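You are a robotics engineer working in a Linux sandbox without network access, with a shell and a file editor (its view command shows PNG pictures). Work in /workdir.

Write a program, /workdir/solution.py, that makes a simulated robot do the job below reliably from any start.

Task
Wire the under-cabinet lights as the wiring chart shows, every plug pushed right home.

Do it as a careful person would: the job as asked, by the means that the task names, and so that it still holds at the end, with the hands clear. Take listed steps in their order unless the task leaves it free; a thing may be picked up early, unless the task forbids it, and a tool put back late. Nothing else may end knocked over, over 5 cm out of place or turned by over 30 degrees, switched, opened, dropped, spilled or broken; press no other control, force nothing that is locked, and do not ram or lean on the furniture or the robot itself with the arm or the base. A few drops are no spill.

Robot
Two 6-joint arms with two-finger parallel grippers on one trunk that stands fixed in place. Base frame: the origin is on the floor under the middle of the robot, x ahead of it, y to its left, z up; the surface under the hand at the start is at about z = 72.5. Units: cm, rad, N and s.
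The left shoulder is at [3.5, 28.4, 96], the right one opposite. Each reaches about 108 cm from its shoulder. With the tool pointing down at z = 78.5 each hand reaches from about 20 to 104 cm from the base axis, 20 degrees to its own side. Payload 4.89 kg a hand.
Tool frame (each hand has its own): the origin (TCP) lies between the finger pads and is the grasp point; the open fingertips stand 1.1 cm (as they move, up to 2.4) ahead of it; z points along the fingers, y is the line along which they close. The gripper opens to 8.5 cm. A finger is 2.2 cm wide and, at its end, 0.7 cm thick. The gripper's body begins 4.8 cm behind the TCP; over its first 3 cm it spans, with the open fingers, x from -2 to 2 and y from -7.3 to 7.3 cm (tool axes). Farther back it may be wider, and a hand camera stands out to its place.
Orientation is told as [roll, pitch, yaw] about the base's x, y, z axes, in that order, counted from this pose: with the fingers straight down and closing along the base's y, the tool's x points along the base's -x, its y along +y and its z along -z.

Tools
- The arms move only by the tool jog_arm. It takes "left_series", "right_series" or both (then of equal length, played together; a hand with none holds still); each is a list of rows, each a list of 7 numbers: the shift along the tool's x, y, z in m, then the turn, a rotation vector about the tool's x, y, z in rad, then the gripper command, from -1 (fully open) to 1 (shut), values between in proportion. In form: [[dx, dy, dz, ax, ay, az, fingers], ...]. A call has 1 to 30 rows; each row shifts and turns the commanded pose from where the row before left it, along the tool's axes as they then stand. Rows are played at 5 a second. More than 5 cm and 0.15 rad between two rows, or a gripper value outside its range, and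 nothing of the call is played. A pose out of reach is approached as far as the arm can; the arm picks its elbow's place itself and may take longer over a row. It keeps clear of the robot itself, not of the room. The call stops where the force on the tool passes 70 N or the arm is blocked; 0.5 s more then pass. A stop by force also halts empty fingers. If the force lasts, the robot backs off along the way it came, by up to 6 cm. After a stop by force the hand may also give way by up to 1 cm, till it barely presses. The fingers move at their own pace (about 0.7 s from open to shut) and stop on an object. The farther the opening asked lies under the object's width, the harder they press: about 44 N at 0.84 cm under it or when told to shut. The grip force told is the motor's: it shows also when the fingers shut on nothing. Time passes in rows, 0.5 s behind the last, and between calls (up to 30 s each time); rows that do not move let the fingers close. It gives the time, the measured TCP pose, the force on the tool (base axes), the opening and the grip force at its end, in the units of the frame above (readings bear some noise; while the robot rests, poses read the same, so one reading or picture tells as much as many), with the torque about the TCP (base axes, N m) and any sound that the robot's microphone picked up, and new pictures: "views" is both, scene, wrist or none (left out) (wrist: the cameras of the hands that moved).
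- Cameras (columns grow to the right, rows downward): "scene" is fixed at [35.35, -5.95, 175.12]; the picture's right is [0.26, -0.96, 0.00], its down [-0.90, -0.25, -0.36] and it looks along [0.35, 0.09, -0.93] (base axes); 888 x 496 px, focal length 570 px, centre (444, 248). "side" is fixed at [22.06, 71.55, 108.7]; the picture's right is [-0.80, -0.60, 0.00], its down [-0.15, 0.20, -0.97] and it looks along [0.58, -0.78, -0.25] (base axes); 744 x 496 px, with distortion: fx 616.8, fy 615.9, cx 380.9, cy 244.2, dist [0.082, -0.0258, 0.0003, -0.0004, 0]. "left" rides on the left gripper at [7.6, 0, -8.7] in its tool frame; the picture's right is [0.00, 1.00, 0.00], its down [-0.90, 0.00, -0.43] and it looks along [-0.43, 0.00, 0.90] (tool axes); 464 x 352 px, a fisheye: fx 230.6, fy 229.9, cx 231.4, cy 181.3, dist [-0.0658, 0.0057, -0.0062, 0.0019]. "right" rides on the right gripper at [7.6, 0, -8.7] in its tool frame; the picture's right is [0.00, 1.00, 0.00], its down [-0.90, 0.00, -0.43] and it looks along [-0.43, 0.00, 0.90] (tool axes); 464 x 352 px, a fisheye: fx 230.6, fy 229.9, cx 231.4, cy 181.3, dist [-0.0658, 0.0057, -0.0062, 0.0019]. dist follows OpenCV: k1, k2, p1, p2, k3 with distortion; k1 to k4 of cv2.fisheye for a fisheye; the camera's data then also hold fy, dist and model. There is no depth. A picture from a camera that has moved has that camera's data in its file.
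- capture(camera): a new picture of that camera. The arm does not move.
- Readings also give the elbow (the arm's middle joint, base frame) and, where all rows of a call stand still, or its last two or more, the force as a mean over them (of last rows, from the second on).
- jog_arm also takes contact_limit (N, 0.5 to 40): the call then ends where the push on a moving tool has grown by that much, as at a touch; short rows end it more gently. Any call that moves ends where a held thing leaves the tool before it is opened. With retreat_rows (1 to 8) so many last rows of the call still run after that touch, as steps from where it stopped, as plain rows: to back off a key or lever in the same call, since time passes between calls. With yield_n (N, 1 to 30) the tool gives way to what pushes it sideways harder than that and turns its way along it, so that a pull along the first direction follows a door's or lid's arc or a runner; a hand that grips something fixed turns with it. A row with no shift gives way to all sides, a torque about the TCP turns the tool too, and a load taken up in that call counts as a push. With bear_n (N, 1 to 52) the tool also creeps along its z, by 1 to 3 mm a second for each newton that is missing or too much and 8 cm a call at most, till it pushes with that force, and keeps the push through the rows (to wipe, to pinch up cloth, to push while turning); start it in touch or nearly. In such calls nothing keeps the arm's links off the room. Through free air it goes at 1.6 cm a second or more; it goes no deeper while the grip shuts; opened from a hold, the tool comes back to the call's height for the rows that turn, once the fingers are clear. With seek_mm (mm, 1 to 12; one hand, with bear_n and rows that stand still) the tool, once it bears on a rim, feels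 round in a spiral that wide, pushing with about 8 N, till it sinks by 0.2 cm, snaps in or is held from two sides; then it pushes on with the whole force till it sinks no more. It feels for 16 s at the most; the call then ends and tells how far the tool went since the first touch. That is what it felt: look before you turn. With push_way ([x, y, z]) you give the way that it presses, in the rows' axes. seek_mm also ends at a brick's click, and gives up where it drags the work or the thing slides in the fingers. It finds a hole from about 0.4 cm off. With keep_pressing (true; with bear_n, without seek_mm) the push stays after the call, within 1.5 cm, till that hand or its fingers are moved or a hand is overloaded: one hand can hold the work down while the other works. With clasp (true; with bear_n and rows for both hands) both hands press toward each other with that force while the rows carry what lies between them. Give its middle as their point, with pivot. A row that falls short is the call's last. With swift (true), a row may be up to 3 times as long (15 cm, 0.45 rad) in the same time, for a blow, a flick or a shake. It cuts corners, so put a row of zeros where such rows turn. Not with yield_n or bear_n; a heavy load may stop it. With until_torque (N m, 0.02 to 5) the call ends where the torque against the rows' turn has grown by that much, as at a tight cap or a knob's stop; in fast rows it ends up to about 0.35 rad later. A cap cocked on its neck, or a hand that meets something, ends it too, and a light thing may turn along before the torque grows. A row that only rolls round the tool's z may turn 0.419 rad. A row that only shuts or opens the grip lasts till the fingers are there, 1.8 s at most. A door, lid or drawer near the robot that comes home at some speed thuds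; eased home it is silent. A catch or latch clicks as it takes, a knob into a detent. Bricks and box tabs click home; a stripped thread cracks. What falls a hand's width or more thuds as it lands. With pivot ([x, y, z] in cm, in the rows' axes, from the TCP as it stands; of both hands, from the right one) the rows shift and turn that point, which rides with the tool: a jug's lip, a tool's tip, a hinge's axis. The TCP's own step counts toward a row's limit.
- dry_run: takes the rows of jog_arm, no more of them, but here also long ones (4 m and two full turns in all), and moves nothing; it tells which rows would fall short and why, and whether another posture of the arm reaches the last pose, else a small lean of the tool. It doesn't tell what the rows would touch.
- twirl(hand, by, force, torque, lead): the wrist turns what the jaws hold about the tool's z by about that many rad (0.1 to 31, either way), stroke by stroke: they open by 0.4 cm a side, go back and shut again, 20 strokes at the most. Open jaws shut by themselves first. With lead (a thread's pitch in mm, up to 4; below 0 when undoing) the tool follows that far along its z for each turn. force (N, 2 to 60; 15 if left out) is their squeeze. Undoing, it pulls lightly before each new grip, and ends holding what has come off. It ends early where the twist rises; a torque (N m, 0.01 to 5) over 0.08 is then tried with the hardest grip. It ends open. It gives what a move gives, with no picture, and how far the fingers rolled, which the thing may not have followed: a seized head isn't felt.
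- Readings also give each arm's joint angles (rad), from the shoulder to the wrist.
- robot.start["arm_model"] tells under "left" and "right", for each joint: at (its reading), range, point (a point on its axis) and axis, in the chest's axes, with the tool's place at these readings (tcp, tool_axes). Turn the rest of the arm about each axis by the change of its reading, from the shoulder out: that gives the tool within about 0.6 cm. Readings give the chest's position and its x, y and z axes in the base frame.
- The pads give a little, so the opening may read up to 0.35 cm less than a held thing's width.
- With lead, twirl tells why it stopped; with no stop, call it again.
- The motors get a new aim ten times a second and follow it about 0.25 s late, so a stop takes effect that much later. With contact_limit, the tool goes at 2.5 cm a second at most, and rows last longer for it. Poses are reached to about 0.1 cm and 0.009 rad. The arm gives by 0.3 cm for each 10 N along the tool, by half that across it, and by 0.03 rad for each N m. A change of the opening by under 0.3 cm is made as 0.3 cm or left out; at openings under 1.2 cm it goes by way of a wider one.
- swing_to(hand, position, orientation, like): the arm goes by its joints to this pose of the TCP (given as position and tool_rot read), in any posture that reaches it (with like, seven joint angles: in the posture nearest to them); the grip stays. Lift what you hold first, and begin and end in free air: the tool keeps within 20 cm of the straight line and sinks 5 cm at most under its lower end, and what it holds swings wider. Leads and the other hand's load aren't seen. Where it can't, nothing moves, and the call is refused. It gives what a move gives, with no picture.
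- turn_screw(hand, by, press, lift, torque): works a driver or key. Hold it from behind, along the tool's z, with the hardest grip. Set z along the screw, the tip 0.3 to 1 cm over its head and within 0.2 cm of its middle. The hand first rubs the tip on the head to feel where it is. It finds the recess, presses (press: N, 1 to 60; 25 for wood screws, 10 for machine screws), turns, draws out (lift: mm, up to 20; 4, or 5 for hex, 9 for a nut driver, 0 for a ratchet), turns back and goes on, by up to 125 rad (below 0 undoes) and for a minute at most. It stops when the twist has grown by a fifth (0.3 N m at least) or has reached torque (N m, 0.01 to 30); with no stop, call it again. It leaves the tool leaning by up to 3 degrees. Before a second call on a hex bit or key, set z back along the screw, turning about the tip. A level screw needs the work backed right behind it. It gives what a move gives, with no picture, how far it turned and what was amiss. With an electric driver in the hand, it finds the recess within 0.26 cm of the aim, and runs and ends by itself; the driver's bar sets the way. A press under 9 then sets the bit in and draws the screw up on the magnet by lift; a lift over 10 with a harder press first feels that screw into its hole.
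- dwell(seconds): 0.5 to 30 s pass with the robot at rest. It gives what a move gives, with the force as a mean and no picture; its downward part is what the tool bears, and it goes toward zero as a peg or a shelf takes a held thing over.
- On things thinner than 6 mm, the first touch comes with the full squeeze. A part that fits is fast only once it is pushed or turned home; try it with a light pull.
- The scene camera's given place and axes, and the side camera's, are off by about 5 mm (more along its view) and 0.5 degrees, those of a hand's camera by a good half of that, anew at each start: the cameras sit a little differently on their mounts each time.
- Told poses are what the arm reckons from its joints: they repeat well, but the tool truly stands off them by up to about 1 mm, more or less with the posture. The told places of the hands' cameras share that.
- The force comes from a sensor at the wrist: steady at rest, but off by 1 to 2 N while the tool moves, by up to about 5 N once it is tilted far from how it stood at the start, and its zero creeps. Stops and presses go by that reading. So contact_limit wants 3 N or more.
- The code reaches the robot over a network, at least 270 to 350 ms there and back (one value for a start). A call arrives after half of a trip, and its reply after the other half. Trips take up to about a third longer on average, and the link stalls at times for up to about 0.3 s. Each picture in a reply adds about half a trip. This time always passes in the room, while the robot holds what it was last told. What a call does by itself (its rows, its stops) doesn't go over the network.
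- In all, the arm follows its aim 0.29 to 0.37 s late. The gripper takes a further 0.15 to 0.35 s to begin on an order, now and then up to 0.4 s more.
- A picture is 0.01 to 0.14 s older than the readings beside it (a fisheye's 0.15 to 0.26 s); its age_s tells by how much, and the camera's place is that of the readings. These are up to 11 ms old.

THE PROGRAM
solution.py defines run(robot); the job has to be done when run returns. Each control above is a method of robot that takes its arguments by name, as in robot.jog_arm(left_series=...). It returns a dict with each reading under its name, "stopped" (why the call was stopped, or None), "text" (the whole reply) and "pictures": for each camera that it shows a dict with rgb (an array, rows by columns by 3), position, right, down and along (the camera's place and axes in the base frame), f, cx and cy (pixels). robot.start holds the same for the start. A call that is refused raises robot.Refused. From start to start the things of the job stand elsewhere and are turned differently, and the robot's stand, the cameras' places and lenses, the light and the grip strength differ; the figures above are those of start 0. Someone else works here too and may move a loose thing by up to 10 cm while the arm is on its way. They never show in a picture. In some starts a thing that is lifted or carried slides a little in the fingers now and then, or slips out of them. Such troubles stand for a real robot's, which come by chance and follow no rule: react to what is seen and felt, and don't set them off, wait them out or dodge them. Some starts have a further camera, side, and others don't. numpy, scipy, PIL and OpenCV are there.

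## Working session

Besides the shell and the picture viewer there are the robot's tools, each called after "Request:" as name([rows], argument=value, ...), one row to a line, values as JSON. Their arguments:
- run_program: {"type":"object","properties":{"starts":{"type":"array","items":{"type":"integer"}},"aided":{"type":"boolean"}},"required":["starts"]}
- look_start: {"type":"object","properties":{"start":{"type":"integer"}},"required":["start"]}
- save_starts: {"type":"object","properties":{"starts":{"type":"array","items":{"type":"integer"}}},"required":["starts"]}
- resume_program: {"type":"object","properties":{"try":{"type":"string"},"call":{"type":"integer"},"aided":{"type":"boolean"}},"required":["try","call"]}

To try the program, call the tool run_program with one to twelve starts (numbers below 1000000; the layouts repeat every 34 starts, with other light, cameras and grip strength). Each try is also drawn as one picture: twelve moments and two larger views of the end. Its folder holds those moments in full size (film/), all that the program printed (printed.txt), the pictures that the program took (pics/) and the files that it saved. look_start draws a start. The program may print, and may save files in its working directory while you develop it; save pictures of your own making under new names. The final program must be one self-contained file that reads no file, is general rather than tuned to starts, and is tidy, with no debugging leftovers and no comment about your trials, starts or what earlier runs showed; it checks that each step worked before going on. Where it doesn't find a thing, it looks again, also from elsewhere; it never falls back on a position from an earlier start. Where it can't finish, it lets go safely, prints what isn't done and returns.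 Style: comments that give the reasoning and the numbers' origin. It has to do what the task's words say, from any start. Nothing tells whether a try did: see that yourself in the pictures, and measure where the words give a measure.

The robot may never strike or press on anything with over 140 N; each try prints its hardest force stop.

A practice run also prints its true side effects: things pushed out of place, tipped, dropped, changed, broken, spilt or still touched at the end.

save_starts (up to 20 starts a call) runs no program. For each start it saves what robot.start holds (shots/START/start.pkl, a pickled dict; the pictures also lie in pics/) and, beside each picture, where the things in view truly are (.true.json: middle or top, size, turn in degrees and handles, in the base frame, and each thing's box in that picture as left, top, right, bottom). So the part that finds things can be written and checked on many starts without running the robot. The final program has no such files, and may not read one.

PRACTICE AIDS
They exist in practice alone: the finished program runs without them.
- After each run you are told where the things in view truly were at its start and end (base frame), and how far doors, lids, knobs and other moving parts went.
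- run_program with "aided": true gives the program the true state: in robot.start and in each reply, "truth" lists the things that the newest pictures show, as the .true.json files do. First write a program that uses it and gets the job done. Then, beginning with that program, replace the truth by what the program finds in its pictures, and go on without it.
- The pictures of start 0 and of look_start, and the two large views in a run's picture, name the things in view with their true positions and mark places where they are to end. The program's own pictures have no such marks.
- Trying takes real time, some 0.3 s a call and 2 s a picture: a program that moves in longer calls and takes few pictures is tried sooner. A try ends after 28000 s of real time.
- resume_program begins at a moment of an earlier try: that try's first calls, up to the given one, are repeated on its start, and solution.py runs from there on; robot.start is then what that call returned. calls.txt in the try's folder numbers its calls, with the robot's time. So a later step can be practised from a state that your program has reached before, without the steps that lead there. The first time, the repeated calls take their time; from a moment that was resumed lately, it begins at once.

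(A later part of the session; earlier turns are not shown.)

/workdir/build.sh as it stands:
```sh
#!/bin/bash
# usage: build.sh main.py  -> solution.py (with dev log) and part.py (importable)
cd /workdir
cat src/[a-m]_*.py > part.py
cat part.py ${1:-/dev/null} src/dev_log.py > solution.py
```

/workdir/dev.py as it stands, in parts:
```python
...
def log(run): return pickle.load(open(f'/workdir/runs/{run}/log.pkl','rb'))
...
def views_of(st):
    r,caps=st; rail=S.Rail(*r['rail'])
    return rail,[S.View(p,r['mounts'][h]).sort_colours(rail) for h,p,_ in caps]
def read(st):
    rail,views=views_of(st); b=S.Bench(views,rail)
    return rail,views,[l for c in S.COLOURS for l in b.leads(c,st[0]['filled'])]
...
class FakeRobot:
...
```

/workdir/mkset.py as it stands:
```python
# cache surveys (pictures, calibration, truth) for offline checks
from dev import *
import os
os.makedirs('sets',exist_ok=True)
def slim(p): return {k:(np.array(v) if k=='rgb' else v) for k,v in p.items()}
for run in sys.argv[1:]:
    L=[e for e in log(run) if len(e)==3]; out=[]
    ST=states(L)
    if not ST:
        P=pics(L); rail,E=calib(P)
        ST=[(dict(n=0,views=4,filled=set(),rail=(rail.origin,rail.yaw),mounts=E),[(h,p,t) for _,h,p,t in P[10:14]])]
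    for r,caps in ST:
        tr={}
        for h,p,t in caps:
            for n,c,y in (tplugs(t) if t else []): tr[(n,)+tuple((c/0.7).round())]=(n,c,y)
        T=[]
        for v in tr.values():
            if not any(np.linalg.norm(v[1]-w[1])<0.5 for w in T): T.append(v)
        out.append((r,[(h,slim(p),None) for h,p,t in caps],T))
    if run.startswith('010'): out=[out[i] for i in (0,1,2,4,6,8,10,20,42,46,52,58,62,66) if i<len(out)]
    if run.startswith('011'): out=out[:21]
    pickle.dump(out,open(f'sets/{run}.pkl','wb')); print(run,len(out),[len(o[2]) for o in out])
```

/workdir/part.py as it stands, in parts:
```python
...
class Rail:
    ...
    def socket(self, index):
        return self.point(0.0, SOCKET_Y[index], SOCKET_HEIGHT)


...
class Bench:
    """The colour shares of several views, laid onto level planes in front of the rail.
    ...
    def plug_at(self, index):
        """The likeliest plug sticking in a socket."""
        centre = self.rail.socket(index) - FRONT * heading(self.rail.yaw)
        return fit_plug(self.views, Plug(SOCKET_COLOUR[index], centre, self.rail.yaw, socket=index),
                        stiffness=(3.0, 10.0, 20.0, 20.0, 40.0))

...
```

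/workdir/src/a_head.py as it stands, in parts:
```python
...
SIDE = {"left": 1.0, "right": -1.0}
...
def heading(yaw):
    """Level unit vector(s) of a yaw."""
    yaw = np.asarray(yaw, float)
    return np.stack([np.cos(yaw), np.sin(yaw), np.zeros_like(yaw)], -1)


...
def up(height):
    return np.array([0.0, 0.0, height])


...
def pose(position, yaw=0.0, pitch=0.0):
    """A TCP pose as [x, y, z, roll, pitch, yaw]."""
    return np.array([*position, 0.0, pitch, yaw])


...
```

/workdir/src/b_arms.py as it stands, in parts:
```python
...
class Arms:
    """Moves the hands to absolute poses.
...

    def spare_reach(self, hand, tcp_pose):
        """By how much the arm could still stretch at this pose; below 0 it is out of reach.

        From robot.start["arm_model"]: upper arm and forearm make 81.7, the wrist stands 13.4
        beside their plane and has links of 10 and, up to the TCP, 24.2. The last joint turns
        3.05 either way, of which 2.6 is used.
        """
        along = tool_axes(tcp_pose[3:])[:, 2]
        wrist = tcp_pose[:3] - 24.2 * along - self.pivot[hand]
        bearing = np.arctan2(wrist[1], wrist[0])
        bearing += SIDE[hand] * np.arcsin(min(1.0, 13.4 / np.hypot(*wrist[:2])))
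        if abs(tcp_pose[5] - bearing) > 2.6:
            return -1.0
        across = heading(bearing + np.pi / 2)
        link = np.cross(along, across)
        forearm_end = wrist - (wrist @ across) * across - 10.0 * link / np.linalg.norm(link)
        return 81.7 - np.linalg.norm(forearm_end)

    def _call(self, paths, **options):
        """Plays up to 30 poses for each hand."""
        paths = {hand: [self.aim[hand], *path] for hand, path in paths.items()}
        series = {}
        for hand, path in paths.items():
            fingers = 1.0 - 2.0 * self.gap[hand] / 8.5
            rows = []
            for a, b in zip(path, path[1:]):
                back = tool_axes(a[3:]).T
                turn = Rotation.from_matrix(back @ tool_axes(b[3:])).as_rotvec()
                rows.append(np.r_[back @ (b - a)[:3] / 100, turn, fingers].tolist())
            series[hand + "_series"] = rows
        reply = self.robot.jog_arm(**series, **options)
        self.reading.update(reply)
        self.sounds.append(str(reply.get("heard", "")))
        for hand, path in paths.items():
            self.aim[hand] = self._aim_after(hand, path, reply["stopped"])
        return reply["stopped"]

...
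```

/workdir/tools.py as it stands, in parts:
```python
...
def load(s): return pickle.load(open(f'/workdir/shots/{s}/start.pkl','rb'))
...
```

View /workdir/tmp/a.png

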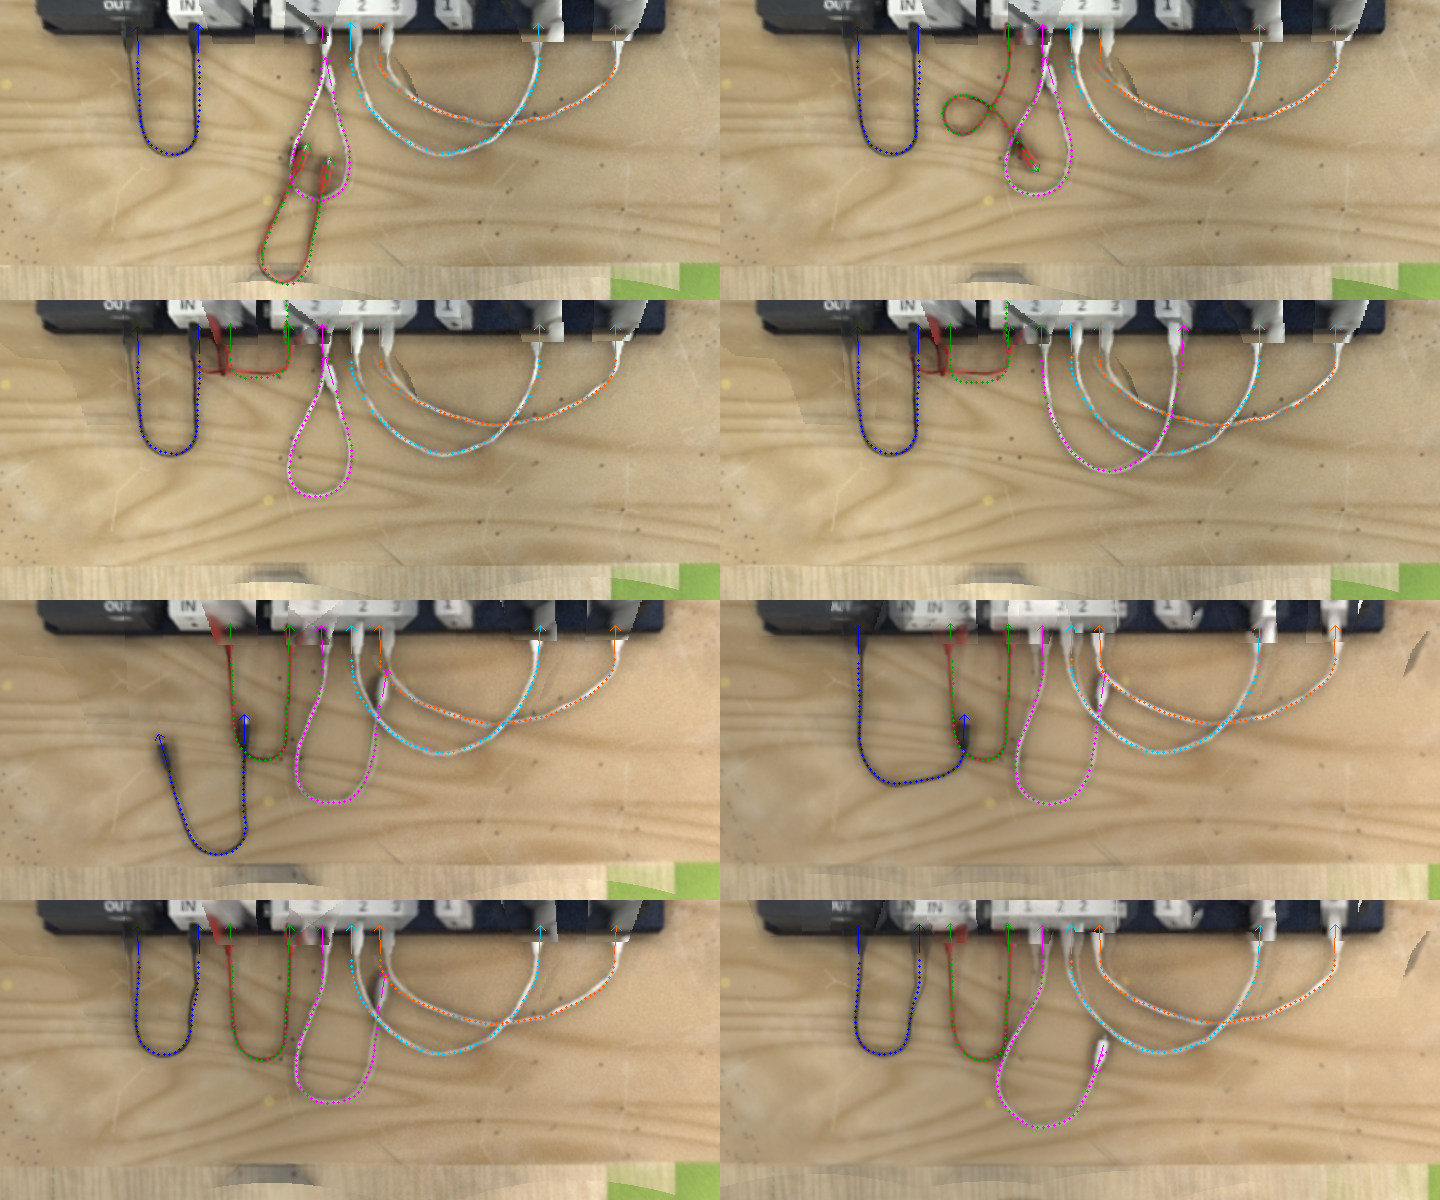

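```bash
cd /workdir; tail -5 runs/009_start13/reach.txt | cut -c1-300; python mkset.py 015_start37 015_start59 015_start68 015_start67 014_start13 | cut -c1-40; python - <<'E'
from dev import *
import glob
res={}
for f in sorted(glob.glob('sets/01[0145]*.pkl')):
    for st in pickle.load(open(f,'rb'))[::2]:
        rail,views=views_of(st[:2])
        class B: pass
        b=B(); b.rail=rail; b.views=views
        for i in range(10):
            m=S.Bench.plug_at(b,i).match
            t=any(np.linalg.norm(c-(rail.socket(i)-[1.3,0,0]))<0.7 for n,c,y in st[2])
            res.setdefault((i if i<2 else 2 if i<4 else 4,t),[]).append(m)
for k in sorted(res): print(k,len(res[k]),np.percentile(res[k],[0,5,50,95,100]).round(2))
E
```

```text
(-24, -0.2, 0) -8.0 left hand would fall short: row 7, 8, 9, 10, 11 (row 7: joint 3 at its end (1 is at the shoulder); short by 1.1 cm and 0.0 rad; no clear posture reaches the last pose from here)
(10, 0, 2.4) -1.0 every row is in reach
(10, 0, -2.8) 5.9 every row is in reach
(10, 0, -3.1) -1.0 every row is in reach
(10, 0, 2.9) -1.0 left hand would fall short: row 11 (row 11: joint 6 at its end (1 is at the shoulder); short by 0.4 cm and 0.07 rad; no clear posture reaches the last pose from here; it does with the tool turned by [-0.262, 0.07, 0.0] rad about t
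015_start37 17 [10, 10, 10, 10, 10, 10, 
015_start59 12 [10, 10, 10, 10, 10, 10, 
015_start68 12 [10, 10, 10, 10, 10, 10, 
015_start67 12 [10, 10, 10, 10, 10, 10, 
014_start13 11 [10, 10, 10, 10, 10, 10, 
(0, False) 20 [0.16 0.2  0.21 0.23 0.24]
(0, True) 31 [0.63 0.64 0.67 0.71 0.73]
(1, False) 29 [0.14 0.15 0.22 0.35 0.38]
(1, True) 22 [0.71 0.74 0.78 0.83 0.83]
(2, False) 48 [0.33 0.36 0.51 0.62 0.64]
(2, True) 54 [0.91 0.91 0.94 0.96 0.96]
(4, False) 143 [0.29 0.3  0.36 0.43 0.47]
(4, True) 163 [0.87 0.91 0.94 0.96 0.97]
```

```bash
cd /workdir; cp -r src src_v1; python - <<'E'
p='src/b_arms.py'; s=open(p).read()
old=s[s.index("    def spare_reach"):s.index("    def _call")]
new='''    # The arm's build, from robot.start["arm_model"]: upper arm and forearm make 81.7, the wrist
    # stands 13.4 beside their plane and has links of 10 and, up to the TCP, 24.2.

    def bearing(self, hand, place):
        """The yaw of the arm's plane when the hand stands upright at a place."""
        x, y, _ = place - self.pivot[hand]
        return np.arctan2(y, x) + SIDE[hand] * np.arcsin(min(1.0, 13.4 / np.hypot(x, y)))

    def spare_reach(self, hand, place):
        """By how much the arm could still stretch with the hand upright at a place."""
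        wrist = place + up(24.2) - self.pivot[hand]
        return 81.7 - np.hypot(wrist @ heading(self.bearing(hand, place)) - 10.0, wrist[2])

'''
s=s.replace(old,new); open(p,'w').write(s)
E
./build.sh; python - <<'E'
from dev import *
import importlib.util,subprocess
open('tmp/old.py','w').write(''.join(open(f'src_v1/{f}').read() for f in ('a_head.py','b_arms.py')))
sp=importlib.util.spec_from_file_location('old','tmp/old.py'); O=importlib.util.module_from_spec(sp); sys.modules['old']=O; sp.loader.exec_module(O)
L=log('015_start37'); a=S.Arms(FakeRobot(L)); b=O.Arms(FakeRobot(L))
for h in S.HANDS:
    for p in ([86,10,81],[86,-4,81],[60,-30,75],[80,45,81]):
        print(h,p,round(a.spare_reach(h,np.array(p,float)),2),round(b.spare_reach(h,O.pose(p)),2))
E
```

```text
left [86, 10, 81] 6.03 6.03
left [86, -4, 81] -0.12 -0.12
left [60, -30, 75] 2.64 2.64
left [80, 45, 81] 18.2 18.2
right [86, 10, 81] -3.26 -3.26
right [86, -4, 81] 3.62 3.62
right [60, -30, 75] 37.92 37.92
right [80, 45, 81] -22.13 -22.13
```

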